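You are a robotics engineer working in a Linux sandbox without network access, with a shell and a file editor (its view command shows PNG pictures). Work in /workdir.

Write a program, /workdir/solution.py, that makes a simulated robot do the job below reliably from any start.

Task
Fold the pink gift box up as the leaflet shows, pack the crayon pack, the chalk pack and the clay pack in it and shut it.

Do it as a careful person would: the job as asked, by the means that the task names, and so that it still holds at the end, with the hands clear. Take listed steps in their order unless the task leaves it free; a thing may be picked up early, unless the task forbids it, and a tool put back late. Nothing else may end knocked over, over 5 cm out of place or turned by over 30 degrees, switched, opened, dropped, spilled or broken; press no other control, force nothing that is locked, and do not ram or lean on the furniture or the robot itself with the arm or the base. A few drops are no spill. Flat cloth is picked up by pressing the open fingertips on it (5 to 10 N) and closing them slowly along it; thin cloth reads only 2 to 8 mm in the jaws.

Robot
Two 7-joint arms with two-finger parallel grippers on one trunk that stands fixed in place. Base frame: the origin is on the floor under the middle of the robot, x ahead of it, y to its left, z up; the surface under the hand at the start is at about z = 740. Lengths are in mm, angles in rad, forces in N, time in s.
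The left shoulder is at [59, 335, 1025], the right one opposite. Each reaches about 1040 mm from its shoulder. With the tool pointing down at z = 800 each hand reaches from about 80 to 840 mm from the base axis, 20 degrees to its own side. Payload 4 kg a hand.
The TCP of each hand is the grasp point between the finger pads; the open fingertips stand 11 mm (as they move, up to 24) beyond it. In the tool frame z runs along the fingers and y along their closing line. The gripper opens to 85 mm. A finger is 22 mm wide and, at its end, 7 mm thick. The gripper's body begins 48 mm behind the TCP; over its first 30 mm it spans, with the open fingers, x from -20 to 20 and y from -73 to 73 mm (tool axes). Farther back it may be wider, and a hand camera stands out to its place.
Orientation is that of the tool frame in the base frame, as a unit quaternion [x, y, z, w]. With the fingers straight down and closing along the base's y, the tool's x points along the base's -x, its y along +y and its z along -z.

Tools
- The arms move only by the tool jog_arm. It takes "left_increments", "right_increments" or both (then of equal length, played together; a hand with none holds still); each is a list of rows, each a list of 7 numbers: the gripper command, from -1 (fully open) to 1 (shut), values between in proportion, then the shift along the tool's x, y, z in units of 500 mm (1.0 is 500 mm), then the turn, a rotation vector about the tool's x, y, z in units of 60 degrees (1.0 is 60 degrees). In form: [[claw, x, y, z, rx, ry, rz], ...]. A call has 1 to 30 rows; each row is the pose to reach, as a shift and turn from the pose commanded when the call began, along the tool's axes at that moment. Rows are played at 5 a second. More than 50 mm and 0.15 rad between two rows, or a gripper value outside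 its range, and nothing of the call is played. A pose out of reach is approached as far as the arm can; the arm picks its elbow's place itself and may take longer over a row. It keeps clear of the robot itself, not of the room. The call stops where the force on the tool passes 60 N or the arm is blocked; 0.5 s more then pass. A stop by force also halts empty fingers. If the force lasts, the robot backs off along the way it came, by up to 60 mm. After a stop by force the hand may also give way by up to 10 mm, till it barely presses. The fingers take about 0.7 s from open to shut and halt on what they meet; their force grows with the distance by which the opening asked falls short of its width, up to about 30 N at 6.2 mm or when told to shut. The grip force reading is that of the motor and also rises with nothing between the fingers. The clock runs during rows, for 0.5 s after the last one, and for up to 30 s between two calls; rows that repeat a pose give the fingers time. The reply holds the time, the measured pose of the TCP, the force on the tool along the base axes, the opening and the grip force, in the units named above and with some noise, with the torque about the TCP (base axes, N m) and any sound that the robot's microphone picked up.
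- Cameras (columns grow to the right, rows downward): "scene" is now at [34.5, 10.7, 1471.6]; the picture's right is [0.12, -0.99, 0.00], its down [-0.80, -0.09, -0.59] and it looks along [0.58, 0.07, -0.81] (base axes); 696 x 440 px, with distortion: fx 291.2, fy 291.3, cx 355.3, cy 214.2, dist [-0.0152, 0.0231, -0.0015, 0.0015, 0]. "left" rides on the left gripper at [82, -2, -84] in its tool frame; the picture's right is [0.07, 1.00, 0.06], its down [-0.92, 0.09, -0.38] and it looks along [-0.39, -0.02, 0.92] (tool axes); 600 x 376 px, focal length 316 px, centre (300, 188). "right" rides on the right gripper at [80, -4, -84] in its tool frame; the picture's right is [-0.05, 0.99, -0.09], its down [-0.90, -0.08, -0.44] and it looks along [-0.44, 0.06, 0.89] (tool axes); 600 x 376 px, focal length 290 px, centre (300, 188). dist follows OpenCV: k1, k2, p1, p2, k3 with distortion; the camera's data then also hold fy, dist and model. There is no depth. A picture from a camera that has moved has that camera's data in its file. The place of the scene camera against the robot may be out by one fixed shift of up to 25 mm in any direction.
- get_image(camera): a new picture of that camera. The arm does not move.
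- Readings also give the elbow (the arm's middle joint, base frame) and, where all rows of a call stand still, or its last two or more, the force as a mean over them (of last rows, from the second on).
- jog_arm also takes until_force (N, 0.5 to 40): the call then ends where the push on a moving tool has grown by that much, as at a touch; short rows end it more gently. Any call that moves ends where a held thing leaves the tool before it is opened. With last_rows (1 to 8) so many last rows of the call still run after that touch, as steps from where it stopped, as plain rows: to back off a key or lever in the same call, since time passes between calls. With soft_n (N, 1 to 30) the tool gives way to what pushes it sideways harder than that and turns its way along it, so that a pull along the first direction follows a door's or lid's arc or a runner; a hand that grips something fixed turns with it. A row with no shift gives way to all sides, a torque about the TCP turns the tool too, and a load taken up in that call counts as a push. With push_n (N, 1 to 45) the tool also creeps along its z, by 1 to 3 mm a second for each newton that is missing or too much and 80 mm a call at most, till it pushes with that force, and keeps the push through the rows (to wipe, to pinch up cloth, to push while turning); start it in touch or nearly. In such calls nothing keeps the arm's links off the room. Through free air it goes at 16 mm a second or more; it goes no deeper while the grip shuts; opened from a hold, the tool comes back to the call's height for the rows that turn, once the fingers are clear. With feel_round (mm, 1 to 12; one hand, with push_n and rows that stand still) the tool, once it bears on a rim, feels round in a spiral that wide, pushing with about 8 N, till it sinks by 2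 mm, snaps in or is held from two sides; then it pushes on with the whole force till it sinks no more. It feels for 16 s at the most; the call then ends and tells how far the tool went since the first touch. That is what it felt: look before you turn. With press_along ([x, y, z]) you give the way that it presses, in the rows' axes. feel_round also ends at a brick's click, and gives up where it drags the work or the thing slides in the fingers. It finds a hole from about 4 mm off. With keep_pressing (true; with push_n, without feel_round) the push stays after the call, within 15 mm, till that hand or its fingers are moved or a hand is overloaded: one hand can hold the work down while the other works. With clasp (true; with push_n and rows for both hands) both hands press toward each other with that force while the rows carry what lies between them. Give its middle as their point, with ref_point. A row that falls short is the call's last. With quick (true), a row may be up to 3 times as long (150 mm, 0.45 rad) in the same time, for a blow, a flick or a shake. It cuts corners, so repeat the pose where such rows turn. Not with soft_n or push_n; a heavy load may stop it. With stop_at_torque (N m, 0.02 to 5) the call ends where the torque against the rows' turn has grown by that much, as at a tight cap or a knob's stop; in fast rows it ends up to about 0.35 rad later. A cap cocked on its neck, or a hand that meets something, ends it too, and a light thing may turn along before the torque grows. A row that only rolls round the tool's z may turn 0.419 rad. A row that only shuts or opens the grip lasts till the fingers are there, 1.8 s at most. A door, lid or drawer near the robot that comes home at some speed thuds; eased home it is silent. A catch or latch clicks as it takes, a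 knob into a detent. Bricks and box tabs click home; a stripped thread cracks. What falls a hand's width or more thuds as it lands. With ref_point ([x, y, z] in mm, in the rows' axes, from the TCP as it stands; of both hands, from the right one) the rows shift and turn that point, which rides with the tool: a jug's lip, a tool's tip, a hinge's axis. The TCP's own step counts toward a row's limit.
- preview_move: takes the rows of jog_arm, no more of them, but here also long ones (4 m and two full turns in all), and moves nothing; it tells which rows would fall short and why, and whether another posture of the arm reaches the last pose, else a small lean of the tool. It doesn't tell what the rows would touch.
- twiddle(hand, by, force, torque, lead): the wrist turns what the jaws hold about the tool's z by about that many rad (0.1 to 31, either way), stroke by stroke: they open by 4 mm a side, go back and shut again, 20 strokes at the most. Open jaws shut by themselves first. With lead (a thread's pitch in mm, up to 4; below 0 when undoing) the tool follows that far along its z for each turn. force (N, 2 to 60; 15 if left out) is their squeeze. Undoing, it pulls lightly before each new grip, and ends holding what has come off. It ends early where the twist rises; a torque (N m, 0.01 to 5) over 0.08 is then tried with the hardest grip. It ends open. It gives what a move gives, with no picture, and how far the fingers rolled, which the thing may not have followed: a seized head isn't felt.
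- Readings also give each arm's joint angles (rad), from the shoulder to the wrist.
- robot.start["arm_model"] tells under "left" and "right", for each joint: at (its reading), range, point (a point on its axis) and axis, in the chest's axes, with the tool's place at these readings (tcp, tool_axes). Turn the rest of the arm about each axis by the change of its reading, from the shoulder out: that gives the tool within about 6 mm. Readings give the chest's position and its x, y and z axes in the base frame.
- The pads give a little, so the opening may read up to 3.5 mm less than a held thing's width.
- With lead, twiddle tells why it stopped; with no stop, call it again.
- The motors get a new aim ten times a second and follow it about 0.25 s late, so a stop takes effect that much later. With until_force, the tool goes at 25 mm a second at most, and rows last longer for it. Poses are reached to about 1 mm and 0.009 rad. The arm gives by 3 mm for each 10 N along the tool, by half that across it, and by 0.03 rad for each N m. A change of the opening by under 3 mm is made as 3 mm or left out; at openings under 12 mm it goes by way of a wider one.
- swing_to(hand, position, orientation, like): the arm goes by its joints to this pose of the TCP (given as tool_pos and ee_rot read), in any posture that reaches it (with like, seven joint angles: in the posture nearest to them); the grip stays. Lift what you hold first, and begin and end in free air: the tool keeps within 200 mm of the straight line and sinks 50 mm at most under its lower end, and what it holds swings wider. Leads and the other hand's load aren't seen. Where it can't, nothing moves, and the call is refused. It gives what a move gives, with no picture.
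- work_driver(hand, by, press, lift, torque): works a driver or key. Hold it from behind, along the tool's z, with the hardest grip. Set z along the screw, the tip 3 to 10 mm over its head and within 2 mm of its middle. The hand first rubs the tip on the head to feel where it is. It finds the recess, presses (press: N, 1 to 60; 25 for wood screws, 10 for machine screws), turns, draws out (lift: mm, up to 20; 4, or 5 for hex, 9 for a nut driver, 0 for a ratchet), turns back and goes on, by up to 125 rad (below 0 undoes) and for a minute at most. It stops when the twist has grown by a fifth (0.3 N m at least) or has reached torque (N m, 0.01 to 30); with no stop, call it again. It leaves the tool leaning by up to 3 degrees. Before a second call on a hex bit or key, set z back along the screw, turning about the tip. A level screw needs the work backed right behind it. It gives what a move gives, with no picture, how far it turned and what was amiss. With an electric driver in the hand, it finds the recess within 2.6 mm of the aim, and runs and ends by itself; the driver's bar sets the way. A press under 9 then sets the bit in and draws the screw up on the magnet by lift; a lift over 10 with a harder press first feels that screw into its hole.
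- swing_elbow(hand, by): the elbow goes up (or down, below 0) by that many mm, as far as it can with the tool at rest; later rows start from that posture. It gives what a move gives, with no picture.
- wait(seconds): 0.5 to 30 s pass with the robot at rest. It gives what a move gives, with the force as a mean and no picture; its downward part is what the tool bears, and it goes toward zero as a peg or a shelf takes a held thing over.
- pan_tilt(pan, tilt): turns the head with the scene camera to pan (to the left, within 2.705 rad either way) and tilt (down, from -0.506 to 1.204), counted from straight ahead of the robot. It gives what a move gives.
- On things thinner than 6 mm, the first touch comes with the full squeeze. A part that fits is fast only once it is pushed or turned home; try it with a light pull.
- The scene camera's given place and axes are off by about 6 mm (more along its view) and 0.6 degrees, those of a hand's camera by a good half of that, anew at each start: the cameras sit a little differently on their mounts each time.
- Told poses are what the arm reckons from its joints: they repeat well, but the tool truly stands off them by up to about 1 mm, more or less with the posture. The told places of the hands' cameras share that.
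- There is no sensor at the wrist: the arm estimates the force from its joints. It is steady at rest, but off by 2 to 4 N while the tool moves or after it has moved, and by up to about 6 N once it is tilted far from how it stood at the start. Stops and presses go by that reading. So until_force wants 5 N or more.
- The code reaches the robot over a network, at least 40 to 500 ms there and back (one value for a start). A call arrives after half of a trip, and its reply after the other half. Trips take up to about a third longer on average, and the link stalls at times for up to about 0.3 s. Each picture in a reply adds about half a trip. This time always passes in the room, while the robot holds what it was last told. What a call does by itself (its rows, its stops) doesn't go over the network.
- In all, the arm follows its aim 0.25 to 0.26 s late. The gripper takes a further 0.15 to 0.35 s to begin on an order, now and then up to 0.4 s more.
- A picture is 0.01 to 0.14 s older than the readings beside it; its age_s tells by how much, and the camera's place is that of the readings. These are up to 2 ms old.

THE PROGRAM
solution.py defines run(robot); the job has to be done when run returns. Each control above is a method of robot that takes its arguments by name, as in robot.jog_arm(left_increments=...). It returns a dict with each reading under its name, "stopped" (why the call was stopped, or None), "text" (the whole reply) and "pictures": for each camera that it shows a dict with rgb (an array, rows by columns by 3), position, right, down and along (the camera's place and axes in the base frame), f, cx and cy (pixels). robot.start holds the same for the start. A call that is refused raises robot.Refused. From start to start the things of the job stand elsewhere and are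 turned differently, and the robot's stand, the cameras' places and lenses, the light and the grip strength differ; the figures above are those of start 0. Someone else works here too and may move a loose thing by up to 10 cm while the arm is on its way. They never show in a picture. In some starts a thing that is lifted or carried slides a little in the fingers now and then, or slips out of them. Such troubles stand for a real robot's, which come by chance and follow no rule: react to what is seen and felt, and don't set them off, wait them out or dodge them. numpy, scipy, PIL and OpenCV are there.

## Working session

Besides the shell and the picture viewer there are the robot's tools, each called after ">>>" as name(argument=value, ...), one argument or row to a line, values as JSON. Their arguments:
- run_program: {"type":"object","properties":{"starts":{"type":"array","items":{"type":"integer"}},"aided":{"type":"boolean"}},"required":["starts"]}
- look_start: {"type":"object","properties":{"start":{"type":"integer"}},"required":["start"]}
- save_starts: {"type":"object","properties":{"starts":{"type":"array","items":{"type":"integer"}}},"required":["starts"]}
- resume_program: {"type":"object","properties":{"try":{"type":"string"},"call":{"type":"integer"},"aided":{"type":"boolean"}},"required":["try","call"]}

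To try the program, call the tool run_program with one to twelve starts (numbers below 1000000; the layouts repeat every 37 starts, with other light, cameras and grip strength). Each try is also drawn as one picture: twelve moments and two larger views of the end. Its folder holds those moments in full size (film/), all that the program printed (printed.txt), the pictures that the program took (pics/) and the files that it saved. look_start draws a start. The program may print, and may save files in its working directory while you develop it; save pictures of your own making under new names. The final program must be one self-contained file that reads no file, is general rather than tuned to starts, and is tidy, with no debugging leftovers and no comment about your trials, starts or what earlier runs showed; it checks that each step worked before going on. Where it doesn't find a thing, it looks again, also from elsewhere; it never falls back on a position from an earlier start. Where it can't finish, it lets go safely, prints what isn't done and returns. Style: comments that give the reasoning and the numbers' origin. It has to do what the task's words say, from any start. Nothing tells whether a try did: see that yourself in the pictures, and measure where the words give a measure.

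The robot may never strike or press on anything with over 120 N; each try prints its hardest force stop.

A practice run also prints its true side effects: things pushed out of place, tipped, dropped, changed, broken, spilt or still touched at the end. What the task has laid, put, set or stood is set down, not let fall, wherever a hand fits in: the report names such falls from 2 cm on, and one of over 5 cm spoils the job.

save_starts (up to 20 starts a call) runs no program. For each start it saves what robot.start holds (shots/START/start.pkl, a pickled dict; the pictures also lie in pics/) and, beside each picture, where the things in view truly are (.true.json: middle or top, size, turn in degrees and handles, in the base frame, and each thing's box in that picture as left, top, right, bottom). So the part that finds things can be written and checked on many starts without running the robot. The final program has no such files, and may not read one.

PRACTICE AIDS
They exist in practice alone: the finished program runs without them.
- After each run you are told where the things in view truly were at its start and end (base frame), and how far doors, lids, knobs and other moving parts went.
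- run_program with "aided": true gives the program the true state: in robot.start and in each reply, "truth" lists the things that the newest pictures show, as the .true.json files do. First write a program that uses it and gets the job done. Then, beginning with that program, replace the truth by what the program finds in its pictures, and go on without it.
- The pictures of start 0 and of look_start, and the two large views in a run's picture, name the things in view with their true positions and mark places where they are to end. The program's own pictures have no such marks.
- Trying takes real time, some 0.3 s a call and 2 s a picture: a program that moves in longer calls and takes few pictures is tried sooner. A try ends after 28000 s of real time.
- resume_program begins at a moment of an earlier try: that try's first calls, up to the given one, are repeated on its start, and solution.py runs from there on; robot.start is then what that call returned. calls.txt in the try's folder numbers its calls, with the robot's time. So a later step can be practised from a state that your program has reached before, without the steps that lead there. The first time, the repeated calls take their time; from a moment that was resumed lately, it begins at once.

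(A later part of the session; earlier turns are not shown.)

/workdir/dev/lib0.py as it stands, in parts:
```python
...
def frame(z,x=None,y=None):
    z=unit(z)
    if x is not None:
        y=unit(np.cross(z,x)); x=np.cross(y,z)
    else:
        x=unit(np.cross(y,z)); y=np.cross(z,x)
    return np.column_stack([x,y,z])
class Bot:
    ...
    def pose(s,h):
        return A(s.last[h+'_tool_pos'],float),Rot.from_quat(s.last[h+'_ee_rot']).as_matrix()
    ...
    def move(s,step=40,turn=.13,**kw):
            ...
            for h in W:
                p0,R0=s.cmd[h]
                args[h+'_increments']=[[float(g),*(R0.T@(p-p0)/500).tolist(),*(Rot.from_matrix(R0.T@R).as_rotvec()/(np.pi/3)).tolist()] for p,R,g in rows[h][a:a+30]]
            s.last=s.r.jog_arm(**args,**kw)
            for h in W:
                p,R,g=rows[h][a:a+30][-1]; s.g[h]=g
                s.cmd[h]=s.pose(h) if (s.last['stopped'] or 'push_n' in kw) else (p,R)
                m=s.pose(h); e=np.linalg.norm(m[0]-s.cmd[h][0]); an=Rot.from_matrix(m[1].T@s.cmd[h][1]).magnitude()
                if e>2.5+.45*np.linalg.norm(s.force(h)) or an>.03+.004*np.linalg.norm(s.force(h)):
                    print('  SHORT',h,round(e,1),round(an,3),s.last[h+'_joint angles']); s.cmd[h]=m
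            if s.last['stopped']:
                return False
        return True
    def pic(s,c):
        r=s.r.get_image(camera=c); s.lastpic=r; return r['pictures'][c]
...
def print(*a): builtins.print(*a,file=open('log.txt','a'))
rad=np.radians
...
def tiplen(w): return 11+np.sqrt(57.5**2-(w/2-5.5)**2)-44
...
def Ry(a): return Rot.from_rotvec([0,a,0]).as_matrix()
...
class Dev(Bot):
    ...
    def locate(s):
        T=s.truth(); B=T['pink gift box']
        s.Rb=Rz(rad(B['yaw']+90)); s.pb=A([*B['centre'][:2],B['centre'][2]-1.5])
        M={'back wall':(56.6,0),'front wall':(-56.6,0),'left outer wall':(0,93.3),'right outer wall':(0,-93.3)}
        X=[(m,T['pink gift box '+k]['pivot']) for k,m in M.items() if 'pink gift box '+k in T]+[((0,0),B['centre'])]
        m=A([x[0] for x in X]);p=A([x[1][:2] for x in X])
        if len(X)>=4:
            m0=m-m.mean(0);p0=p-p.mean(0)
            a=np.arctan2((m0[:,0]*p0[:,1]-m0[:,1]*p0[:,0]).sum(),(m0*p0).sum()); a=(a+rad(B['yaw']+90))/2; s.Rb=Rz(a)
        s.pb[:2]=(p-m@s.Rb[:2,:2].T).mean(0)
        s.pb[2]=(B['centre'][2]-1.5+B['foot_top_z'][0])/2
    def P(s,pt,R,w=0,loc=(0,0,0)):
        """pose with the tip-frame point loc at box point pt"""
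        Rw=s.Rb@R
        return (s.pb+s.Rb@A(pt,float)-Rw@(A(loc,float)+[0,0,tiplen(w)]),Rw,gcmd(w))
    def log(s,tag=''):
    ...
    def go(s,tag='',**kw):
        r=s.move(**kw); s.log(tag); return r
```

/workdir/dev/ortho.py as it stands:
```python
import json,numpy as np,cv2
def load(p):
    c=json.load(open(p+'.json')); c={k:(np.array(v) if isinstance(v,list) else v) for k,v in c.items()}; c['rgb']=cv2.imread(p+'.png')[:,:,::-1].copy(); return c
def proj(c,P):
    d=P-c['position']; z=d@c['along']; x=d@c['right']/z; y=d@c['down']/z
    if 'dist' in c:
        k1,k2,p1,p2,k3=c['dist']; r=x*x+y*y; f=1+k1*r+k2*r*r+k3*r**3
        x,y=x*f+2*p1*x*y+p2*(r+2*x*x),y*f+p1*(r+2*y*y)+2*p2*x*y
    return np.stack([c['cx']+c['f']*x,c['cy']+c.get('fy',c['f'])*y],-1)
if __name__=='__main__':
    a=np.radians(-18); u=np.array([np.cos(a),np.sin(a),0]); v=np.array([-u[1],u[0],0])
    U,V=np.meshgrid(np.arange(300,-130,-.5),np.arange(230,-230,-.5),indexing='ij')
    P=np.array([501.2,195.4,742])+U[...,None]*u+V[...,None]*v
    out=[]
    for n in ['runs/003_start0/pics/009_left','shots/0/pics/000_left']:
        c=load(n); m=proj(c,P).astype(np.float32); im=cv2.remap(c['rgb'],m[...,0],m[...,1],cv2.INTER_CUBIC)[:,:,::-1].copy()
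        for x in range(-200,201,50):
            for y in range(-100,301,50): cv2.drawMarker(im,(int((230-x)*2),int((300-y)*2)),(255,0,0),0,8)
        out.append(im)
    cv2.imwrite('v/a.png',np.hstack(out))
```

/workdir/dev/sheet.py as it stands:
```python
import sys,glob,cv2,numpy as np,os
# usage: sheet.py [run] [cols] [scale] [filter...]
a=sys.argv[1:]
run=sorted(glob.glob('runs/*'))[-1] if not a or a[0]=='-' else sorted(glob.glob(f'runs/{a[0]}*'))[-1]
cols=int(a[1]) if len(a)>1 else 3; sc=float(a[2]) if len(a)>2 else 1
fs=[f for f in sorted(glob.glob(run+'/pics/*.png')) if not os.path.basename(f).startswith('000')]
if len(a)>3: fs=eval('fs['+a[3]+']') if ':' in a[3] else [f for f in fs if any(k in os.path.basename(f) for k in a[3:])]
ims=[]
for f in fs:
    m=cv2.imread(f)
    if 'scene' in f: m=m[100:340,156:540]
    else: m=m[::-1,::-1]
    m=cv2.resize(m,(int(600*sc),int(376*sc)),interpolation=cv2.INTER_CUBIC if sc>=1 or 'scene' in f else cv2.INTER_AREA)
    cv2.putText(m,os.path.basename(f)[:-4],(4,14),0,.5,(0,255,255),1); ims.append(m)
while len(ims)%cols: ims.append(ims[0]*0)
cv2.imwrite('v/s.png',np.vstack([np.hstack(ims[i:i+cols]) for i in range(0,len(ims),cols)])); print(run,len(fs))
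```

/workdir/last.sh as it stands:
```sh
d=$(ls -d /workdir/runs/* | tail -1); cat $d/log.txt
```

```bash
cd /workdir; ./last.sh; python3 dev/sheet.py - 2 1
```

```text
[450.4  192.   743.25]
a t=3.3 box[0, 0, 2] y-2 t0  |l 40.2,-0.1,199.6 F-1,-0,-1 |r -104.8,-125.0,152.5 F-1,1,2
a t=5.9 box[0, 0, 2] y-2 t0  |l 6.2,16.8,25.8 F-1,-1,-1 |r -99.3,-25.1,13.0 F-4,1,2
z t=9.1 box[0, 0, 2] y-2 t0  |l 6.3,17.5,7.9 F-6,3,27 |r -100.2,-25.3,3.0 F-1,1,6
push t=10.9 box[0, 0, 2] y-2 t0  |l 6.3,17.5,7.9 F-5,3,27 |r -93.1,-24.3,2.5 F-11,-1,4
lift t=12.8 box[2, 0, 2] y-2 t0 F=12 |l 8.4,17.3,8.0 F-3,3,26 |r -90.5,-25.3,22.3 F-7,-1,-2
  SHORT right 7.0 0.015 [1.623, 0.99, 0.229, 1.628, 1.028, 0.806, -0.796]
in t=15.0 box[4, 0, 2] y-1 t0 F=9 |l 9.3,17.3,8.1 F-1,3,27 |r -94.7,-25.3,27.5 F-7,-1,1
  SHORT right 6.9 0.015 [1.593, 0.979, 0.251, 1.614, 1.042, 0.81, -0.775]
in t=18.0 box[6, 0, 2] y-1 t0  |l 10.8,17.4,7.9 F1,3,26 |r -67.9,-24.6,43.0 F-1,3,0
to45 t=19.1 box[6, 0, 2] y-1 t0  |l 10.8,17.4,7.9 F1,3,26 |r -71.2,-25.3,41.1 F1,1,3
[0.14, 0.33, -0.08]
back t=21.6 box[6, 0, 2] y-1 t0  |l 10.8,17.4,7.9 F1,3,26 |r -88.3,-25.1,28.9 F2,2,3
to60 t=24.2 box[6, 0, 2] y-1 t0  |l 10.8,17.4,7.9 F1,3,26 |r -61.0,-24.7,43.3 F-3,-0,2
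[0.35, -0.1, 0.11]
back t=26.9 box[6, 0, 2] y-1 t0  |l 10.8,17.4,7.9 F1,3,26 |r -87.6,-25.0,29.6 F2,1,6
to75 t=30.3 box[6, 0, 2] y-1 t0  |l 10.7,17.4,7.9 F1,3,26 |r -48.6,-25.7,42.6 F-2,2,2
[-0.16, -0.07, -0.14]
back t=33.8 box[6, 0, 2] y-1 t0  |l 10.7,17.4,7.9 F1,3,26 |r -87.5,-24.7,30.0 F-1,0,3
to90 t=37.6 box[6, 0, 2] y-1 t0  |l 10.7,17.3,7.9 F1,3,26 |r -38.4,-25.2,39.3 F-1,0,1
[0.06, -0.03, 0.11]
back t=41.7 box[6, 0, 2] y-1 t0  |l 10.6,17.4,7.9 F1,3,26 |r -88.1,-25.1,29.2 F2,-1,4
to100 t=45.9 box[6, 0, 2] y-1 t0  |l 10.6,17.3,7.9 F1,3,26 |r -31.8,-25.3,35.5 F-4,2,-1
[-0.38, -0.38, 0.2]
back t=50.4 box[6, 0, 2] y-1 t0  |l 10.5,17.4,7.9 F1,3,26 |r -88.3,-25.0,29.3 F-1,-0,4
wait t=71.7 box[6, -1, 2] y-1 t0  |l 10.4,17.2,7.9 F1,3,26 |r -87.9,-25.1,29.4 F-1,-1,4
rel t=73.9 box[6, -1, 2] y-1 t0  |l 10.4,17.1,7.9 F1,3,26 |r -118.4,-24.5,29.1 F0,-0,4
runs/011_start30 4
```

```bash
cd /workdir; sed -i 's/e>2.5+.45/e>4+.6/' dev/lib0.py; cat > dev/e2.py <<'E'
def run(robot):
    b=Dev(robot); b.locate(); print(b.pb)
    LH=frame([-.6,-.3,-.8],x=[-1,0,0])
    RS=frame([0,0,-1],x=[0,1,0])
    def RV(t): return Ry(-rad(t))@RS
    w=40; loc=(0,-w/2,0); V=-25
    b.go('a',right=[b.P([-125,-125,150],RV(7),w,loc)],left=[b.P([40,0,200],LH)])
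    b.go('a',right=[b.P([-120,V,10],RV(7),w,loc)],left=[b.P([15,15,20],LH,0,(-11,0,0))])
    b.go(f'z',right=[b.P([-120,V,-1],RV(7),w,loc)],left=[b.P([15,15,-11],LH,0,(-11,0,0))],step=4)
    def arc(a,r,v=V): return [-56.6-r*np.cos(rad(a)),v,-1+r*np.sin(rad(a))]
    b.go(f'push',right=[b.P(arc(0,50),RV(7),w,loc)],step=3)
    b.go(f'lift',right=[b.P(arc(a,49),RV(7),w,loc) for a in (4,8,12,16,20)],step=8)
    b.pic('right')
    for a in (30,40,50,60):
        b.go(f'lift{a}',right=[b.P(arc(a-5,49),RV(7),w,loc),b.P(arc(a,49),RV(7),w,loc)],step=8)
    b.pic('right')
    b.go('rel',right=[b.P(arc(60,75),RV(7),w,loc)],step=5)
    b.last=robot.wait(seconds=10); b.log('wait')
    b.go('re',right=[b.P([-125,V,60],RV(30),w,loc),b.P([-125,V,6],RV(30),w,loc)])
    b.pic('right')
    b.go('in',right=[b.P([-100,V,6],RV(30),w,loc)],step=5)
    b.pic('right')
    for a in (45,60,75,90,100):
        b.go(f'to{a}',right=[b.P(arc(30,40),RV(40),w,loc),b.P(arc(a,40),RV(90-a),w,(0,-w/2+1.5,0))],step=8)
        b.go('back',right=[b.P(arc(30,40),RV(55),w,loc),b.P(arc(18,45),RV(55),w,loc)],step=8)
    b.pic('right')
    b.last=robot.wait(seconds=30); b.log('wait')
    b.go('rel',right=[b.P(arc(10,75),RV(55),w,loc)],step=5)
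    b.pic('right')
E
cat dev/lib0.py dev/e2.py > solution.py
```

```text
(no output)
```

>>> run_program(
  starts=[30],
  aided=true,
)

```text
start 30: the program ran to its end; ended at 95 s after 31 calls; force stops 0; side effects: gift box is still touched; picture: runs/012_start30/film.png
truly, at the start (base frame, mm): pink gift box middle [450.0, 192.0, 745.0], turned -92.0 degrees; crayon pack middle [746.0, -181.0, 758.0], turned 84.0 degrees; pink gift box inside top [454.0, 192.0, 746.0], turned -92.0 degrees; chalk pack middle [667.0, -203.0, 761.0], turned -95.0 degrees; clay pack middle [593.0, -215.0, 759.0], turned -42.0 degrees; orange paint bottle middle [447.0, -338.0, 806.0], turned -78.0 degrees; gift board middle [678.0, -205.0, 746.0], turned 104.0 degrees; pink gift box front wall middle [365.0, 195.0, 745.0], turned to 0.0 degrees (shut 90.0, open 0.0); pink gift box right inner wall middle [443.0, 5.0, 745.0], turned to 0.0 degrees (shut 90.0, open 0.0); pink gift box right outer wall middle [446.0, 69.0, 745.0], turned to -0.0 degrees (shut 90.0, open 0.0); pink gift box back wall middle [536.0, 189.0, 745.0], turned to -0.0 degrees (shut 90.0, open 0.0); pink gift box right front ear middle [362.0, 80.0, 745.0], turned to -0.0 degrees (shut 90.0, open 0.0); pink gift box right wall top middle [444.0, 37.0, 745.0], turned to 0.0 degrees (shut 90.0, open 0.0); pink gift box left outer wall middle [455.0, 314.0, 745.0], turned to -0.0 degrees (shut 90.0, open 0.0); pink gift box left front ear middle [371.0, 310.0, 745.0], turned to -0.0 degrees (shut 90.0, open 0.0); pink gift box right back ear middle [530.0, 74.0, 745.0], turned to 0.0 degrees (shut 90.0, open 0.0)
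truly, at the end (base frame, mm): pink gift box middle [453.0, 191.0, 745.0], turned -92.0 degrees; crayon pack middle [746.0, -181.0, 758.0], turned 84.0 degrees; pink gift box inside top [457.0, 191.0, 746.0], turned -92.0 degrees; chalk pack middle [667.0, -203.0, 761.0], turned -95.0 degrees; clay pack middle [593.0, -215.0, 759.0], turned -42.0 degrees; pink gift box front wall middle [367.0, 194.0, 745.0], turned to 0.0 degrees (shut 90.0, open 0.0); pink gift box back wall middle [538.0, 189.0, 745.0], turned to 0.0 degrees (shut 90.0, open 0.0); pink gift box left outer wall middle [456.0, 314.0, 745.0], turned to 0.0 degrees (shut 90.0, open 0.0); pink gift box left back ear middle [540.0, 304.0, 745.0], turned to 0.0 degrees (shut 90.0, open 0.0); pink gift box right front ear middle [365.0, 79.0, 745.0], turned to 0.0 degrees (shut 90.0, open 0.0); pink gift box left wall top middle [457.0, 346.0, 745.0], turned to -0.0 degrees (shut 90.0, open 0.0); pink gift box left front ear middle [372.0, 309.0, 745.0], turned to -0.0 degrees (shut 90.0, open 0.0); pink gift box right outer wall middle [449.0, 69.0, 745.0], turned to 0.0 degrees (shut 90.0, open 0.0); pink gift box lid middle [622.0, 186.0, 745.0], turned to -0.0 degrees (shut 90.0, open 0.0); pink gift box right back ear middle [533.0, 74.0, 745.0], turned to 0.0 degrees (shut 90.0, open 0.0); pink gift box left inner wall middle [458.0, 378.0, 745.0], turned to -0.0 degrees (shut 90.0, open 0.0)
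truly, parts that move: pink gift box front wall turns from 90 (shut) to 0 (open) degrees: 0 at the start, 0 to 12.7 on the way, 0 at the end; pink gift box right inner wall turns from 90 (shut) to 0 (open) degrees: 0 at the start, 0 to 0 on the way, 0 at the end; pink gift box right outer wall turns from 90 (shut) to 0 (open) degrees: -0 at the start, -0 to -0 on the way, 0 at the end; pink gift box back wall turns from 90 (shut) to 0 (open) degrees: -0 at the start, -0 to -0 on the way, 0 at the end; pink gift box right front ear turns from 90 (shut) to 0 (open) degrees: -0 at the start, -0 to -0 on the way, 0 at the end; pink gift box right wall top turns from 90 (shut) to 0 (open) degrees: 0 at the start, 0 to 0 on the way, -0 at the end; pink gift box left outer wall turns from 90 (shut) to 0 (open) degrees: -0 at the start, -0 to -0 on the way, 0 at the end; pink gift box left front ear turns from 90 (shut) to 0 (open) degrees: -0 at the start, -0 to -0 on the way, -0 at the end
```

```bash
cd /workdir; ./last.sh; python3 dev/sheet.py - 3 .8
```

```text
[450.4  192.   743.25]
a t=3.4 box[0, 0, 2] y-2 t0  |l 40.3,-0.5,199.0 F-1,-0,-1 |r -105.4,-125.2,151.9 F-0,1,2
a t=5.2 box[0, 0, 2] y-2 t0  |l 6.3,17.1,25.7 F-1,-1,-1 |r -99.8,-24.6,12.7 F-2,0,-1
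z t=7.7 box[0, 0, 2] y-2 t0  |l 6.3,17.2,7.8 F-7,3,26 |r -100.2,-24.8,3.1 F-2,0,5
push t=9.5 box[0, 0, 2] y-2 t0  |l 6.3,17.2,7.9 F-6,3,26 |r -93.1,-24.6,2.6 F-9,-1,7
lift t=11.3 box[2, 0, 2] y-2 t0 F=13 |l 7.7,16.8,8.1 F-4,2,26 |r -89.6,-25.7,15.3 F-10,-1,-2
lift30 t=13.1 box[2, 0, 2] y-2 t0  |l 8.3,16.8,8.1 F-3,2,26 |r -79.3,-24.8,26.2 F-1,0,1
lift40 t=14.3 box[2, 0, 2] y-2 t0  |l 8.3,16.7,8.1 F-3,2,26 |r -74.5,-24.9,33.3 F-0,-0,2
lift50 t=15.6 box[2, 0, 2] y-2 t0  |l 8.3,16.7,8.1 F-3,2,26 |r -67.8,-24.8,39.5 F-5,-1,0
lift60 t=16.8 box[3, 0, 2] y-2 t0  |l 8.3,16.7,8.1 F-3,3,26 |r -61.0,-24.7,44.6 F-2,-0,2
rel t=19.4 box[3, 0, 2] y-2 t0  |l 8.3,16.7,8.1 F-3,3,26 |r -74.2,-24.9,67.0 F0,1,1
wait t=30.2 box[3, -1, 2] y-2 t0  |l 8.3,16.7,8.1 F-3,2,26 |r -74.2,-25.0,66.6 F0,1,1
re t=32.3 box[3, -1, 2] y-2 t0  |l 8.3,16.7,8.1 F-3,2,26 |r -108.0,-25.4,16.3 F-1,2,3
in t=34.6 box[3, -1, 2] y-2 t0  |l 8.3,16.6,8.1 F-3,2,26 |r -82.7,-25.1,16.0 F-4,0,0
to45 t=36.6 box[3, -1, 2] y-2 t0  |l 8.3,16.6,8.1 F-3,2,26 |r -71.8,-25.6,40.5 F-0,0,2
back t=38.2 box[3, -1, 2] y-2 t0  |l 8.3,16.6,8.1 F-3,2,26 |r -88.1,-25.8,29.7 F1,1,3
to60 t=40.3 box[3, -1, 2] y-2 t0  |l 8.3,16.6,8.1 F-3,3,26 |r -60.9,-24.6,43.5 F-2,-0,3
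back t=42.3 box[3, -1, 2] y-2 t0  |l 8.3,16.6,8.1 F-3,2,26 |r -88.1,-24.6,29.3 F1,1,4
to75 t=45.5 box[3, -1, 2] y-2 t0  |l 8.3,16.6,8.1 F-3,2,26 |r -48.3,-25.1,42.2 F-2,-1,4
back t=47.9 box[3, -1, 2] y-2 t0  |l 8.3,16.6,8.1 F-3,2,26 |r -87.9,-24.5,29.1 F-1,1,5
to90 t=50.8 box[3, -1, 2] y-2 t0  |l 8.3,16.6,8.1 F-3,2,26 |r -38.4,-24.4,39.3 F-2,-0,2
back t=53.6 box[3, -1, 2] y-2 t0  |l 8.3,16.5,8.1 F-3,2,26 |r -87.3,-25.3,29.1 F-1,-0,5
to100 t=56.6 box[3, -1, 2] y-2 t0  |l 8.4,16.8,8.1 F-3,3,26 |r -31.6,-25.5,35.6 F-4,0,1
back t=59.7 box[3, -1, 2] y-2 t0  |l 8.5,16.8,8.1 F-3,2,26 |r -87.8,-24.7,29.3 F1,-0,4
wait t=91.0 box[3, -1, 2] y-2 t0  |l 8.5,16.7,8.1 F-3,2,26 |r -87.4,-25.0,29.2 F1,0,3
rel t=94.0 box[3, -1, 2] y-2 t0  |l 8.5,16.7,8.1 F-3,2,26 |r -118.9,-25.3,28.1 F1,1,4
runs/012_start30 6
```

View /workdir/v/s.png

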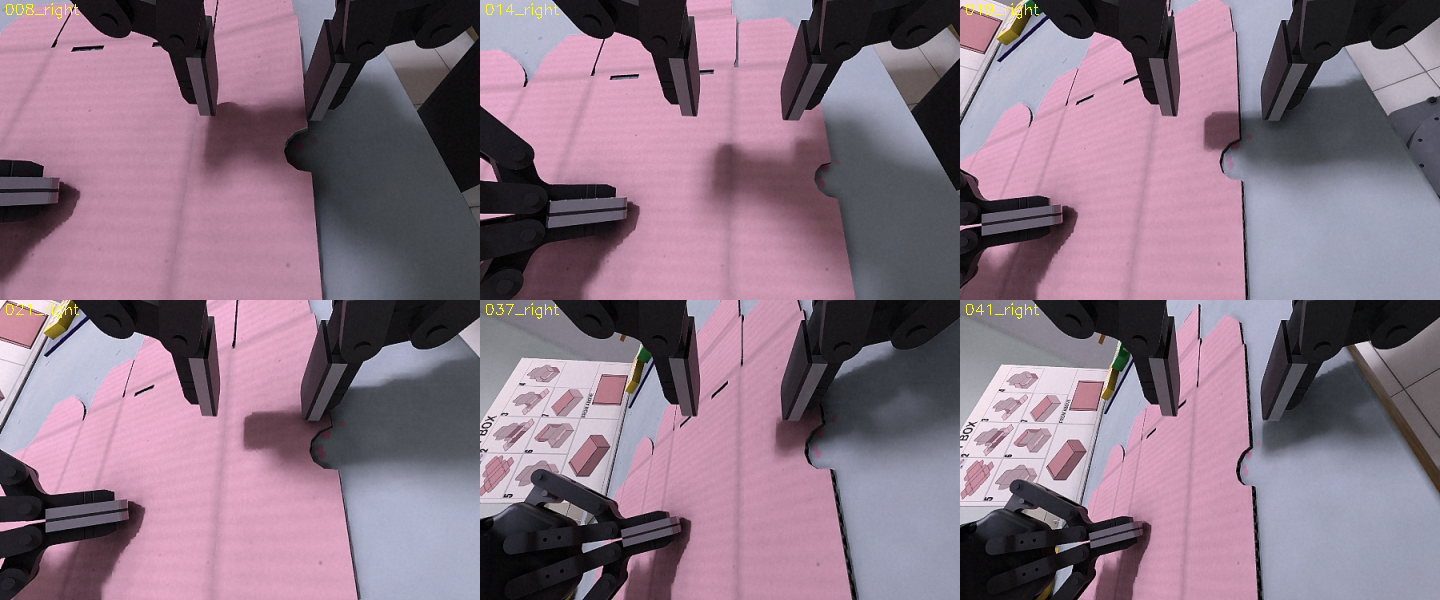

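```bash
cd /workdir
cat > dev/maps.py <<'E'
import sys; sys.path.insert(0,'dev')
from ortho import *
X,Y=np.meshgrid(np.arange(1150,0,-4.),np.arange(900,-600,-4.),indexing='ij')
out=[]
for s in map(int,sys.argv[1:]):
    z=json.load(open(f'shots/{s}/pics/000_scene.true.json'))['things'][0]['foot_top_z'][0]
    c=load(f'shots/{s}/pics/000_scene'); m=proj(c,np.stack([X,Y,X*0+z],-1)).astype(np.float32)
    im=cv2.remap(c['rgb'],m[...,0],m[...,1],cv2.INTER_LINEAR)[:,:,::-1].copy()
    for y in(335,-335): cv2.circle(im,(int((900-y)/4),int((1150-59)/4)),61,(0,0,255),1)
    cv2.circle(im,(int((900+335)/4),int((1150-59)/4)),183,(0,0,255),1)
    cv2.drawMarker(im,(int((900-130)/4),int((1150-470)/4)),(255,0,0),0,8)
    cv2.putText(im,str(s),(5,20),0,.7,(0,255,255),2); out.append(im)
while len(out)%5: out.append(out[0]*0)
cv2.imwrite('v/a.png',np.vstack([np.hstack(out[i:i+5]) for i in range(0,len(out),5)]))
E
python3 dev/maps.py 0 1 2 3 5 6 7 9 10 11 12 15 17 18 19 22 24 25 32 35
```

```text
(no output)
```

View /workdir/v/a.png

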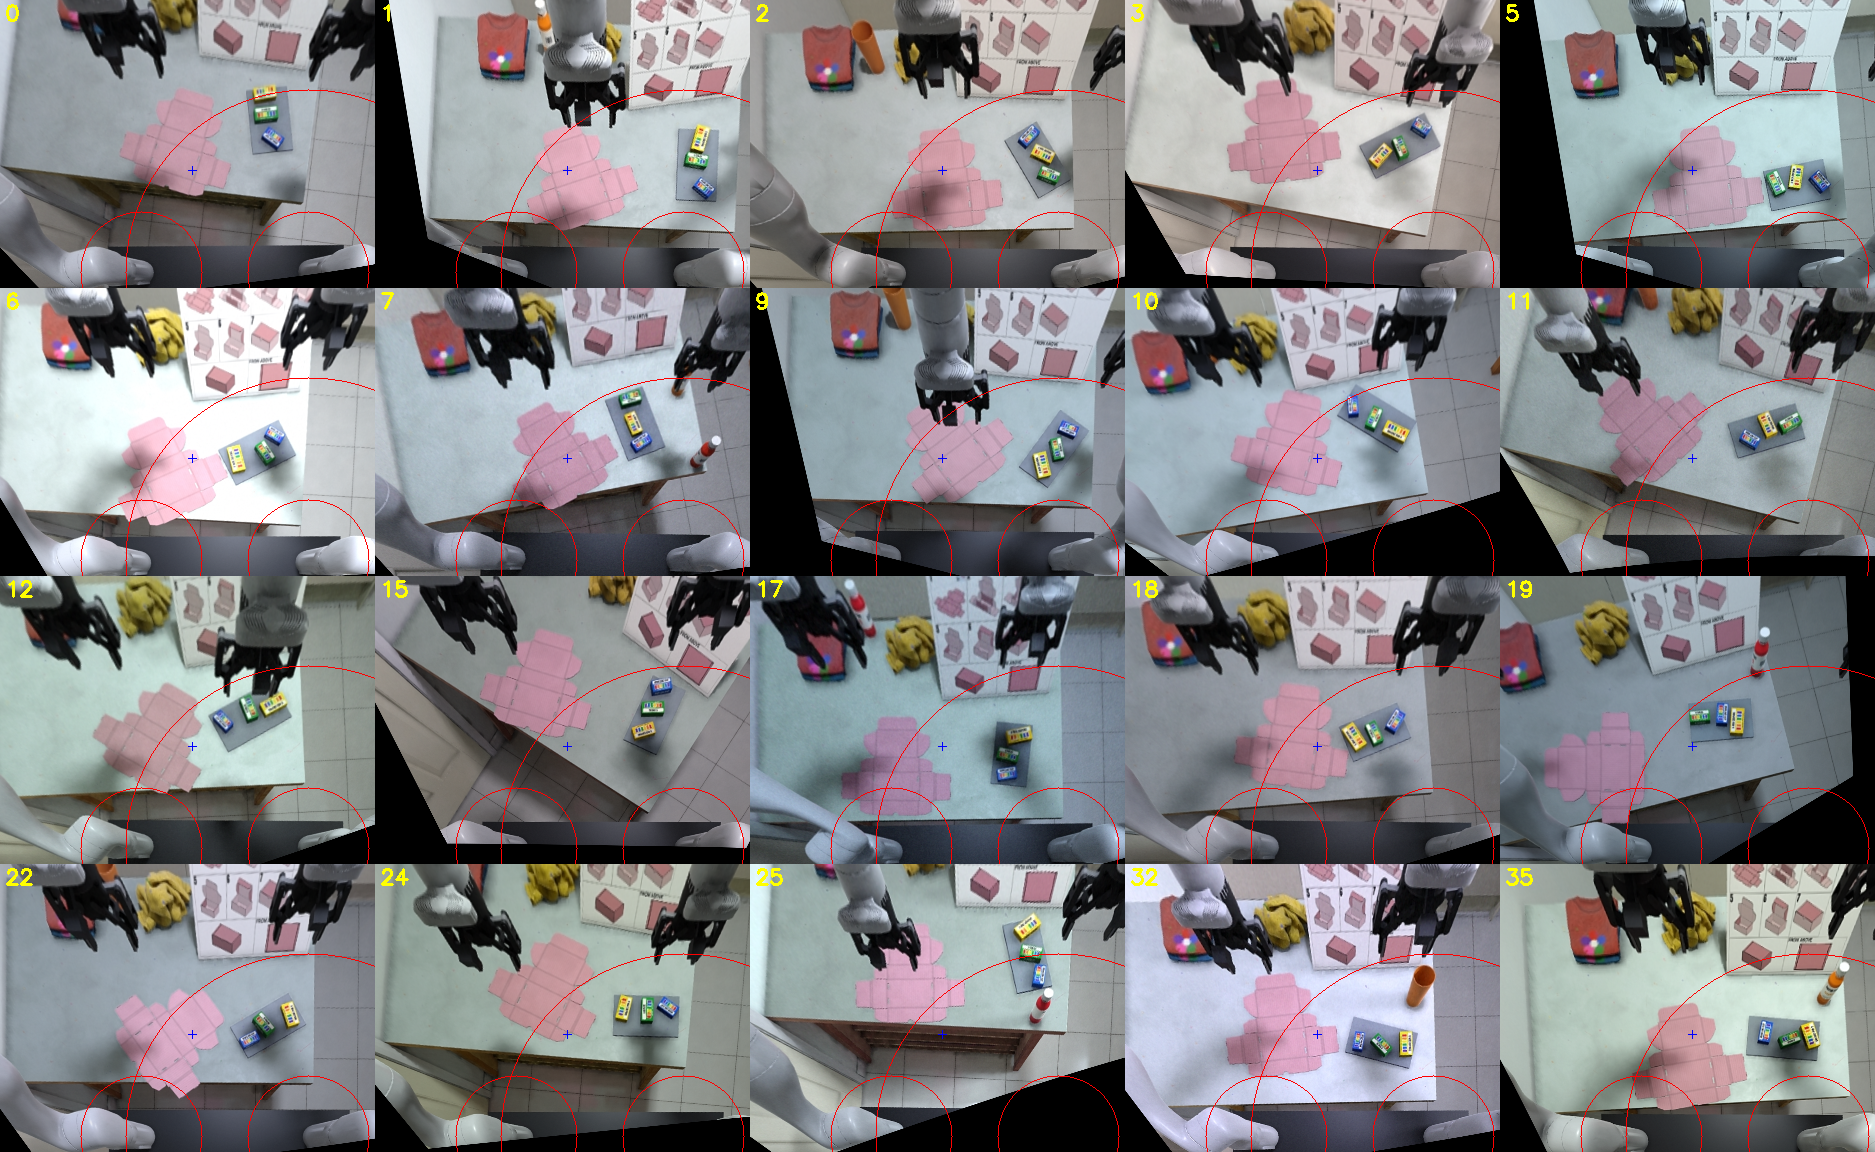

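```bash
cd /workdir; cat > dev/e2.py <<'E'
def run(robot):
    b=Dev(robot); b.locate(); print(b.pb)
    LH=frame([-.5,-.5,-.8],x=[-1,0,0])
    RS=frame([0,0,-1],x=[0,1,0])
    def RV(t): return Ry(-rad(t))@RS
    w=40; loc=(0,-w/2,0); V=-55
    b.go('a',right=[b.P([-125,-125,150],RV(45),w,loc)],left=[b.P([40,0,200],LH)])
    b.go('a',right=[b.P([-125,V,-12],RV(45),w,loc)],left=[b.P([0,25,20],LH,0,(-11,0,0))])
    b.go(f'z',right=[b.P([-104,V,-12],RV(45),w,loc)],left=[b.P([0,25,-4],LH,0,(-11,0,0))],step=4)
    def arc(a,r,v=V): return [-56.6-r*np.cos(rad(a)),v,1.5+r*np.sin(rad(a))]
    b.go('free',right=[b.P(arc(-15,48),RV(45),w,loc)]*3,step=8)
    for a in (0,10,20,30,45):
        b.go(f'to{a}',right=[b.P(arc(a,45),RV(45),w,loc)]*3,step=8)
    b.pic('right')
    b.go('back',right=[b.P(arc(20,45),RV(45),w,loc),b.P(arc(-10,47),RV(45),w,loc)],step=8)
    for a in (60,75,90,105,120):
        b.go(f'to{a}',right=[b.P(arc(20,45),RV(45),w,loc),b.P(arc(45,45),RV(45),w,loc)]+[b.P(arc(a,45),RV(max(0,90-a)),w,(0,-w/2+1.5,0))]*3,step=8)
        b.go('back',right=[b.P(arc(45,45),RV(45),w,loc),b.P(arc(20,45),RV(45),w,loc),b.P(arc(5,47),RV(45),w,loc)],step=8)
    b.pic('right')
    b.last=robot.wait(seconds=30); b.log('wait')
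    b.last=robot.wait(seconds=30); b.log('wait')
    a=120
    b.go(f'to{a}',right=[b.P(arc(20,45),RV(45),w,loc),b.P(arc(45,45),RV(45),w,loc)]+[b.P(arc(a,45),RV(max(0,90-a)),w,(0,-w/2+1.5,0))]*3,step=8)
    b.last=robot.wait(seconds=30); b.log('wait')
    b.go('back',right=[b.P(arc(45,45),RV(45),w,loc),b.P(arc(20,45),RV(45),w,loc),b.P(arc(5,47),RV(45),w,loc)],step=8)
    b.pic('right')
E
cat dev/lib0.py dev/e2.py > solution.py
```

```text
(no output)
```

>>> run_program(
  starts=[0],
  aided=true,
)

```text
start 0: the program ran to its end; ended at 149 s after 28 calls; force stops 0; side effects: gift box is still touched; gift box front is still touched; picture: runs/013_start0/film.png
truly, at the start (base frame, mm): pink gift box middle [501.0, 195.0, 741.0], turned -108.0 degrees; crayon pack middle [740.0, -153.0, 755.0], turned 99.0 degrees; pink gift box inside top [505.0, 194.0, 742.0], turned -108.0 degrees; chalk pack middle [660.0, -158.0, 756.0], turned -84.0 degrees; clay pack middle [570.0, -184.0, 755.0], turned 53.0 degrees; pink gift box back wall middle [583.0, 169.0, 741.0], turned to -0.0 degrees (shut 90.0, open 0.0); pink gift box front wall middle [420.0, 222.0, 741.0], turned to 0.0 degrees (shut 90.0, open 0.0); pink gift box left outer wall middle [539.0, 312.0, 741.0], turned to -0.0 degrees (shut 90.0, open 0.0); pink gift box right outer wall middle [463.0, 79.0, 741.0], turned to -0.0 degrees (shut 90.0, open 0.0); pink gift box left back ear middle [617.0, 279.0, 741.0], turned to 0.0 degrees (shut 90.0, open 0.0); pink gift box right back ear middle [546.0, 60.0, 741.0], turned to 0.0 degrees (shut 90.0, open 0.0); pink gift box left front ear middle [456.0, 331.0, 741.0], turned to -0.0 degrees (shut 90.0, open 0.0); pink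 gift box right front ear middle [386.0, 112.0, 741.0], turned to -0.0 degrees (shut 90.0, open 0.0); pink gift box left wall top middle [549.0, 343.0, 741.0], turned to 0.0 degrees (shut 90.0, open 0.0); pink gift box right wall top middle [453.0, 48.0, 741.0], turned to 0.0 degrees (shut 90.0, open 0.0); pink gift box lid middle [662.0, 143.0, 741.0], turned to -0.0 degrees (shut 90.0, open 0.0)
truly, at the end (base frame, mm): pink gift box middle [510.0, 190.0, 741.0], turned -102.0 degrees; crayon pack middle [740.0, -153.0, 755.0], turned 99.0 degrees; pink gift box inside top [514.0, 190.0, 742.0], turned -102.0 degrees; chalk pack middle [660.0, -158.0, 756.0], turned -84.0 degrees; clay pack middle [570.0, -184.0, 755.0], turned 53.0 degrees; pink gift box front wall middle [434.0, 206.0, 760.0], turned to 41.6 degrees (shut 90.0, open 0.0); pink gift box left outer wall middle [535.0, 310.0, 741.0], turned to 0.1 degrees (shut 90.0, open 0.0); pink gift box right front ear middle [411.0, 94.0, 759.0], turned to -0.0 degrees (shut 90.0, open 0.0); pink gift box back wall middle [594.0, 173.0, 741.0], turned to 0.0 degrees (shut 90.0, open 0.0); pink gift box left front ear middle [458.0, 318.0, 759.0], turned to -0.0 degrees (shut 90.0, open 0.0); pink gift box left back ear middle [616.0, 285.0, 741.0], turned to 0.0 degrees (shut 90.0, open 0.0); pink gift box left wall top middle [542.0, 342.0, 741.0], turned to -0.0 degrees (shut 90.0, open 0.0); pink gift box left inner wall middle [549.0, 373.0, 741.0], turned to -0.0 degrees (shut 90.0, open 0.0); pink gift box right outer wall middle [485.0, 70.0, 741.0], turned to 0.0 degrees (shut 90.0, open 0.0); pink gift box right wall top middle [479.0, 39.0, 741.0], turned to -0.0 degrees (shut 90.0, open 0.0);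 pink gift box lid middle [676.0, 156.0, 741.0], turned to -0.0 degrees (shut 90.0, open 0.0)
truly, parts that move: pink gift box back wall turns from 90 (shut) to 0 (open) degrees: -0 at the start, -0 to -0 on the way, 0 at the end; pink gift box front wall turns from 90 (shut) to 0 (open) degrees: 0 at the start, 0 to 98.4 on the way, 41.6 at the end; pink gift box left outer wall turns from 90 (shut) to 0 (open) degrees: -0 at the start, -0 to 0.1 on the way, 0.1 at the end; pink gift box right outer wall turns from 90 (shut) to 0 (open) degrees: -0 at the start, -0 to -0 on the way, 0 at the end; pink gift box left back ear turns from 90 (shut) to 0 (open) degrees: 0 at the start, 0 to 0 on the way, 0 at the end; pink gift box right back ear turns from 90 (shut) to 0 (open) degrees: 0 at the start, 0 to 0 on the way, 0 at the end; pink gift box left front ear turns from 90 (shut) to 0 (open) degrees: -0 at the start, -0 to -0 on the way, -0 at the end; pink gift box right front ear turns from 90 (shut) to 0 (open) degrees: -0 at the start, -0 to -0 on the way, -0 at the end
```

```bash
cd /workdir; ./last.sh; python3 dev/sheet.py - 3 .8
```

```text
[501.   195.4  739.25]
a t=4.3 box[0, 0, 2] y-18 t0  |l 39.9,0.7,199.7 F-0,1,0 |r -111.2,-124.4,164.4 F3,-0,2
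a t=6.6 box[0, 0, 2] y-18 t0  |l -9.7,28.1,24.9 F-1,1,1 |r -110.7,-54.6,2.6 F2,-0,0
z t=9.1 box[0, 0, 2] y-18 t0  |l -9.4,28.1,7.2 F-3,0,14 |r -90.3,-54.1,2.5 F2,-0,1
free t=10.3 box[0, 0, 2] y-18 t0 F=1 |l -9.4,28.1,7.2 F-3,0,14 |r -89.3,-54.6,3.2 F2,-0,1
to0 t=11.6 box[1, 0, 2] y-18 t0 F=11 |l -9.0,27.9,7.2 F-2,0,14 |r -88.2,-55.3,14.6 F1,-1,-2
to10 t=12.8 box[1, 0, 2] y-17 t0 F=18 |l -8.7,27.8,7.2 F-1,0,14 |r -87.7,-55.0,23.1 F1,-1,-3
to20 t=13.9 box[1, 0, 2] y-17 t0 F=24 |l -8.6,27.7,7.4 F-1,0,14 |r -85.5,-55.0,29.5 F-0,-2,-3
to30 t=15.1 box[1, 0, 2] y-17 t0 F=33 |l -8.6,27.8,7.4 F-1,0,14 |r -81.5,-54.6,37.4 F0,-1,-2
to45 t=16.4 box[1, -1, 2] y-17 t0 F=44 |l -8.2,27.5,7.4 F-0,-0,14 |r -74.4,-55.1,46.1 F0,-2,-4
back t=18.3 box[1, -1, 2] y-17 t0 F=19 |l -8.2,27.5,7.4 F-0,-0,14 |r -88.7,-54.7,7.2 F2,-1,1
to60 t=21.0 box[2, -1, 2] y-17 t0 F=56 |l -7.8,27.2,7.3 F1,-1,13 |r -64.3,-55.5,48.7 F-1,-1,-2
back t=23.3 box[2, -1, 2] y-17 t0 F=26 |l -7.8,27.2,7.3 F1,-1,13 |r -89.5,-54.9,19.1 F2,0,1
to75 t=26.3 box[4, -1, 2] y-16 t0 F=69 |l -7.3,27.1,7.2 F2,-2,13 |r -51.5,-56.0,48.9 F-2,-1,-2
back t=28.9 box[4, -1, 2] y-16 t0 F=33 |l -7.3,27.1,7.2 F2,-1,13 |r -89.7,-54.3,19.6 F2,-1,2
to90 t=32.2 box[4, -1, 2] y-16 t0 F=84 |l -7.3,27.1,7.2 F2,-1,13 |r -39.9,-55.3,46.3 F-3,-2,1
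back t=35.1 box[4, -1, 2] y-16 t0 F=41 |l -7.4,27.1,7.2 F2,-1,13 |r -89.9,-54.9,19.0 F3,-1,2
to105 t=38.7 box[7, -1, 2] y-14 t0 F=91 |l -6.4,27.4,7.1 F4,-1,13 |r -28.9,-55.2,44.3 F-5,-2,-1
back t=41.9 box[7, -1, 2] y-14 t0 F=46 |l -6.5,27.3,7.1 F4,-1,13 |r -89.4,-54.6,19.2 F2,1,2
to120 t=45.8 box[10, -1, 2] y-13 t0 F=98 |l -6.0,27.6,7.1 F4,-0,13 |r -18.8,-54.3,40.7 F-4,-2,-0
back t=49.4 box[10, -1, 2] y-13 t0 F=42 |l -6.2,27.7,7.1 F4,-0,13 |r -89.2,-54.6,19.5 F3,0,1
wait t=80.0 box[9, -2, 2] y-12 t0 F=42 |l -6.5,27.7,7.1 F3,-0,13 |r -89.3,-54.6,19.6 F3,0,1
wait t=110.6 box[9, -2, 2] y-12 t0 F=42 |l -6.8,27.7,7.1 F2,-0,13 |r -89.3,-54.6,19.6 F3,0,1
to120 t=114.5 box[10, -2, 2] y-12 t0 F=97 |l -6.5,27.7,7.1 F3,0,13 |r -18.7,-53.9,40.9 F-3,0,0
wait t=145.1 box[10, -2, 2] y-12 t0 F=97 |l -6.8,27.8,7.1 F3,0,13 |r -18.6,-54.0,40.9 F-3,0,-0
back t=148.6 box[10, -2, 2] y-12 t0 F=42 |l -6.8,27.8,7.1 F2,0,13 |r -88.7,-54.7,18.9 F2,-1,2
runs/013_start0 3
```

```bash
cd /workdir; cat > dev/e3.py <<'E'
def run(robot):
    b=Dev(robot); b.locate(); print(b.pb)
    LH=frame([-.5,-.5,-.8],x=[-1,0,0])
    RS=frame([0,0,-1],x=[0,1,0])
    def RV(t): return Ry(-rad(t))@RS
    w=40; loc=(0,-w/2,0); V=-30
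    b.go('a',right=[b.P([-135,-55,40],RV(45),w,loc)],left=[b.P([10,25,20],LH,0,(-11,0,0))])
    b.cmd['left']=b.pose('left')
    w=0; loc=(0,5,0)
    b.go('a',right=[b.P([-115,V,20],RV(45),w,loc)]*4,left=[b.P([45,15,20],LH,0,(-11,0,0))]*4)
    b.go(f'z',left=[b.P([45,15,-7],LH,0,(-11,0,0))],step=4)
    def arc(a,r,v=V): return [-56.6-r*np.cos(rad(a))-1.5*np.sin(rad(a)),v,1.5+r*np.sin(rad(a))-1.5*np.cos(rad(a))]
    for a in (105,120,135,150,165,175,185):
        path=[b.P(arc(x,42),RV(45),w,loc) for x in np.linspace(30,a,12)]
        b.go(f'to{a}',right=path+path[-1:]*2,step=12)
        if a>160: b.pic('right')
        b.go('back',right=path[::-1],step=12)
    b.pic('right')
    b.last=robot.wait(seconds=30); b.log('wait')
    b.last=robot.wait(seconds=30); b.log('wait')
E
cat dev/lib0.py dev/e3.py > solution.py
```

```text
(no output)
```

>>> resume_program(
  try="013_start0",
  call=28,
  aided=true,
)

```text
start 0: the program ran to its end; ended at 259 s after 23 calls; force stops 0; side effects: gift box is still touched; picture: runs/014_start0/film.png
truly, at the start (base frame, mm): pink gift box middle [501.0, 195.0, 741.0], turned -108.0 degrees; crayon pack middle [740.0, -153.0, 755.0], turned 99.0 degrees; pink gift box inside top [505.0, 194.0, 742.0], turned -108.0 degrees; chalk pack middle [660.0, -158.0, 756.0], turned -84.0 degrees; clay pack middle [570.0, -184.0, 755.0], turned 53.0 degrees; pink gift box back wall middle [583.0, 169.0, 741.0], turned to -0.0 degrees (shut 90.0, open 0.0); pink gift box front wall middle [420.0, 222.0, 741.0], turned to 0.0 degrees (shut 90.0, open 0.0); pink gift box left outer wall middle [539.0, 312.0, 741.0], turned to -0.0 degrees (shut 90.0, open 0.0); pink gift box right outer wall middle [463.0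, 79.0, 741.0], turned to -0.0 degrees (shut 90.0, open 0.0); pink gift box left back ear middle [617.0, 279.0, 741.0], turned to 0.0 degrees (shut 90.0, open 0.0); pink gift box right back ear middle [546.0, 60.0, 741.0], turned to 0.0 degrees (shut 90.0, open 0.0); pink gift box left front ear middle [456.0, 331.0, 741.0], turned to -0.0 degrees (shut 90.0, open 0.0); pink gift box right front ear middle [386.0, 112.0, 741.0], turned to -0.0 degrees (shut 90.0, open 0.0); pink gift box left wall top middle [549.0, 343.0, 741.0], turned to 0.0 degrees (shut 90.0, open 0.0); pink gift box right wall top middle [453.0, 48.0, 741.0], turned to 0.0 degrees (shut 90.0, open 0.0); pink gift box lid middle [662.0, 143.0, 741.0], turned to -0.0 degrees (shut 90.0, open 0.0)
truly, at the end (base frame, mm): pink gift box middle [514.0, 189.0, 741.0], turned -101.0 degrees; crayon pack middle [740.0, -153.0, 755.0], turned 99.0 degrees; pink gift box inside top [518.0, 188.0, 742.0], turned -101.0 degrees; chalk pack middle [660.0, -158.0, 756.0], turned -84.0 degrees; clay pack middle [570.0, -184.0, 755.0], turned 53.0 degrees; pink gift box back wall middle [598.0, 172.0, 741.0], turned to 0.0 degrees (shut 90.0, open 0.0); pink gift box front wall middle [459.0, 200.0, 770.0], turned to 89.9 degrees (shut 90.0, open 0.0); pink gift box right front ear middle [422.0, 96.0, 769.0], turned to -38.1 degrees (shut 90.0, open 0.0); pink gift box left back ear middle [619.0, 285.0, 741.0], turned to 0.1 degrees (shut 90.0, open 0.0); pink gift box left outer wall middle [538.0, 309.0, 741.0], turned to 0.1 degrees (shut 90.0, open 0.0); pink gift box lid middle [680.0, 155.0, 741.0], turned to -0.0 degrees (shut 90.0, open 0.0); pink gift box left wall top middle [545.0, 341.0, 741.0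], turned to -0.0 degrees (shut 90.0, open 0.0); pink gift box left front ear middle [465.0, 310.0, 769.0], turned to -38.1 degrees (shut 90.0, open 0.0); pink gift box left lid wing middle [701.0, 256.0, 741.0], turned to 0.0 degrees (shut 90.0, open 0.0); pink gift box right back ear middle [574.0, 60.0, 741.0], turned to 0.1 degrees (shut 90.0, open 0.0); pink gift box right outer wall middle [490.0, 69.0, 741.0], turned to 0.3 degrees (shut 90.0, open 0.0)
truly, parts that move: pink gift box back wall turns from 90 (shut) to 0 (open) degrees: -0 at the start, -0 to -0 on the way, 0 at the end; pink gift box front wall turns from 90 (shut) to 0 (open) degrees: 0 at the start, 0 to 161 on the way, 89.9 at the end; pink gift box left outer wall turns from 90 (shut) to 0 (open) degrees: -0 at the start, -0 to 0.1 on the way, 0.1 at the end; pink gift box right outer wall turns from 90 (shut) to 0 (open) degrees: -0 at the start, -0 to 0.3 on the way, 0.3 at the end; pink gift box left back ear turns from 90 (shut) to 0 (open) degrees: 0 at the start, 0 to 0.1 on the way, 0.1 at the end; pink gift box right back ear turns from 90 (shut) to 0 (open) degrees: 0 at the start, 0 to 0.1 on the way, 0.1 at the end; pink gift box left front ear turns from 90 (shut) to 0 (open) degrees: -0 at the start, -77.7 to -0 on the way, -38.1 at the end; pink gift box right front ear turns from 90 (shut) to 0 (open) degrees: -0 at the start, -77.7 to -0 on the way, -38.1 at the end
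```

```bash
cd /workdir; ./last.sh; python3 dev/sheet.py - 4 .7
```

```text
[510.2  190.4  739.25]
  SHORT left 6.9 0.007 [-0.401, 1.456, -1.201, 1.019, 0.628, 1.66, 2.99]
a t=149.8 box[2, -1, 2] y-12 t0 F=44 |l -2.5,28.2,18.1 F-0,0,0 |r -121.8,-55.4,55.0 F2,-0,0
a t=151.4 box[2, -1, 2] y-12 t0 F=44 |l 34.5,17.4,23.8 F-1,0,0 |r -118.7,-30.4,16.7 F4,-1,1
z t=153.3 box[2, -1, 2] y-12 t0 F=44 |l 35.0,17.6,7.2 F-6,1,19 |r -119.0,-30.5,17.0 F4,-1,1
to105 t=156.9 box[2, -1, 2] y-12 t0 F=99 |l 35.4,17.5,7.2 F-5,1,19 |r -52.7,-30.6,40.2 F-2,-2,1
back t=159.8 box[2, -1, 2] y-12 t0 F=56 |l 35.4,17.6,7.2 F-5,1,19 |r -98.6,-30.1,18.2 F4,-0,1
to120 t=163.2 box[3, -1, 2] y-11 t0 F=112 |l 36.2,17.7,7.1 F-4,2,18 |r -42.0,-30.1,37.7 F-0,-1,3
back t=166.1 box[3, -1, 2] y-11 t0 F=60 |l 36.2,17.7,7.1 F-4,2,18 |r -98.7,-30.2,18.0 F3,0,1
to135 t=169.5 box[3, -1, 2] y-11 t0 F=126 |l 36.2,17.7,7.1 F-3,2,18 |r -32.9,-29.1,32.2 F1,0,5
back t=172.4 box[3, -1, 2] y-11 t0 F=67 |l 36.3,17.7,7.1 F-4,2,19 |r -98.7,-30.0,18.0 F2,0,1
to150 t=175.8 box[3, -1, 2] y-11 t0 F=138 rfe=-7 lfe=-7 |l 36.4,17.6,7.1 F-3,2,18 |r -27.1,-29.3,26.2 F-3,-4,10
back t=178.8 box[3, -1, 2] y-11 t0 F=74 rfe=-1 lfe=-1 |l 36.4,17.6,7.1 F-3,2,18 |r -98.2,-30.0,18.1 F2,-0,1
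to165 t=182.1 box[3, -1, 2] y-11 t0 F=146 rfe=-23 lfe=-23 |l 36.4,17.6,7.1 F-3,2,18 |r -24.6,-29.5,22.2 F-8,-7,20
back t=185.2 box[3, -1, 2] y-11 t0 F=80 rfe=-10 lfe=-10 |l 36.5,17.7,7.1 F-3,2,18 |r -98.6,-30.0,17.8 F4,-1,2
to175 t=188.5 box[4, -1, 2] y-11 t0 F=151 rfe=-41 lfe=-41 |l 37.0,18.0,7.2 F-1,2,17 |r -22.1,-28.7,19.1 F-8,-10,26
back t=191.5 box[4, -1, 2] y-11 t0 F=85 rfe=-31 lfe=-31 |l 37.0,17.9,7.3 F-2,2,18 |r -98.2,-30.3,18.2 F3,-0,1
to185 t=194.9 box[4, -1, 2] y-11 t0 F=161 rfe=-78 lfe=-78 |l 37.0,18.0,7.2 F-1,2,17 |r -20.1,-29.5,13.7 F-6,-9,30
back t=197.9 box[4, -1, 2] y-11 t0 F=90 rfe=-38 lfe=-38 |l 37.0,18.0,7.3 F-1,2,18 |r -98.3,-30.2,18.0 F3,-1,2
wait t=228.6 box[4, -1, 2] y-11 t0 F=90 rfe=-38 lfe=-38 |l 37.2,17.9,7.2 F-1,2,18 |r -98.2,-30.3,18.2 F4,-0,2
wait t=259.1 box[4, -1, 2] y-11 t0 F=90 rfe=-38 lfe=-38 |l 37.2,17.7,7.2 F-1,1,18 |r -98.2,-30.3,18.2 F4,0,2
runs/014_start0 5
```

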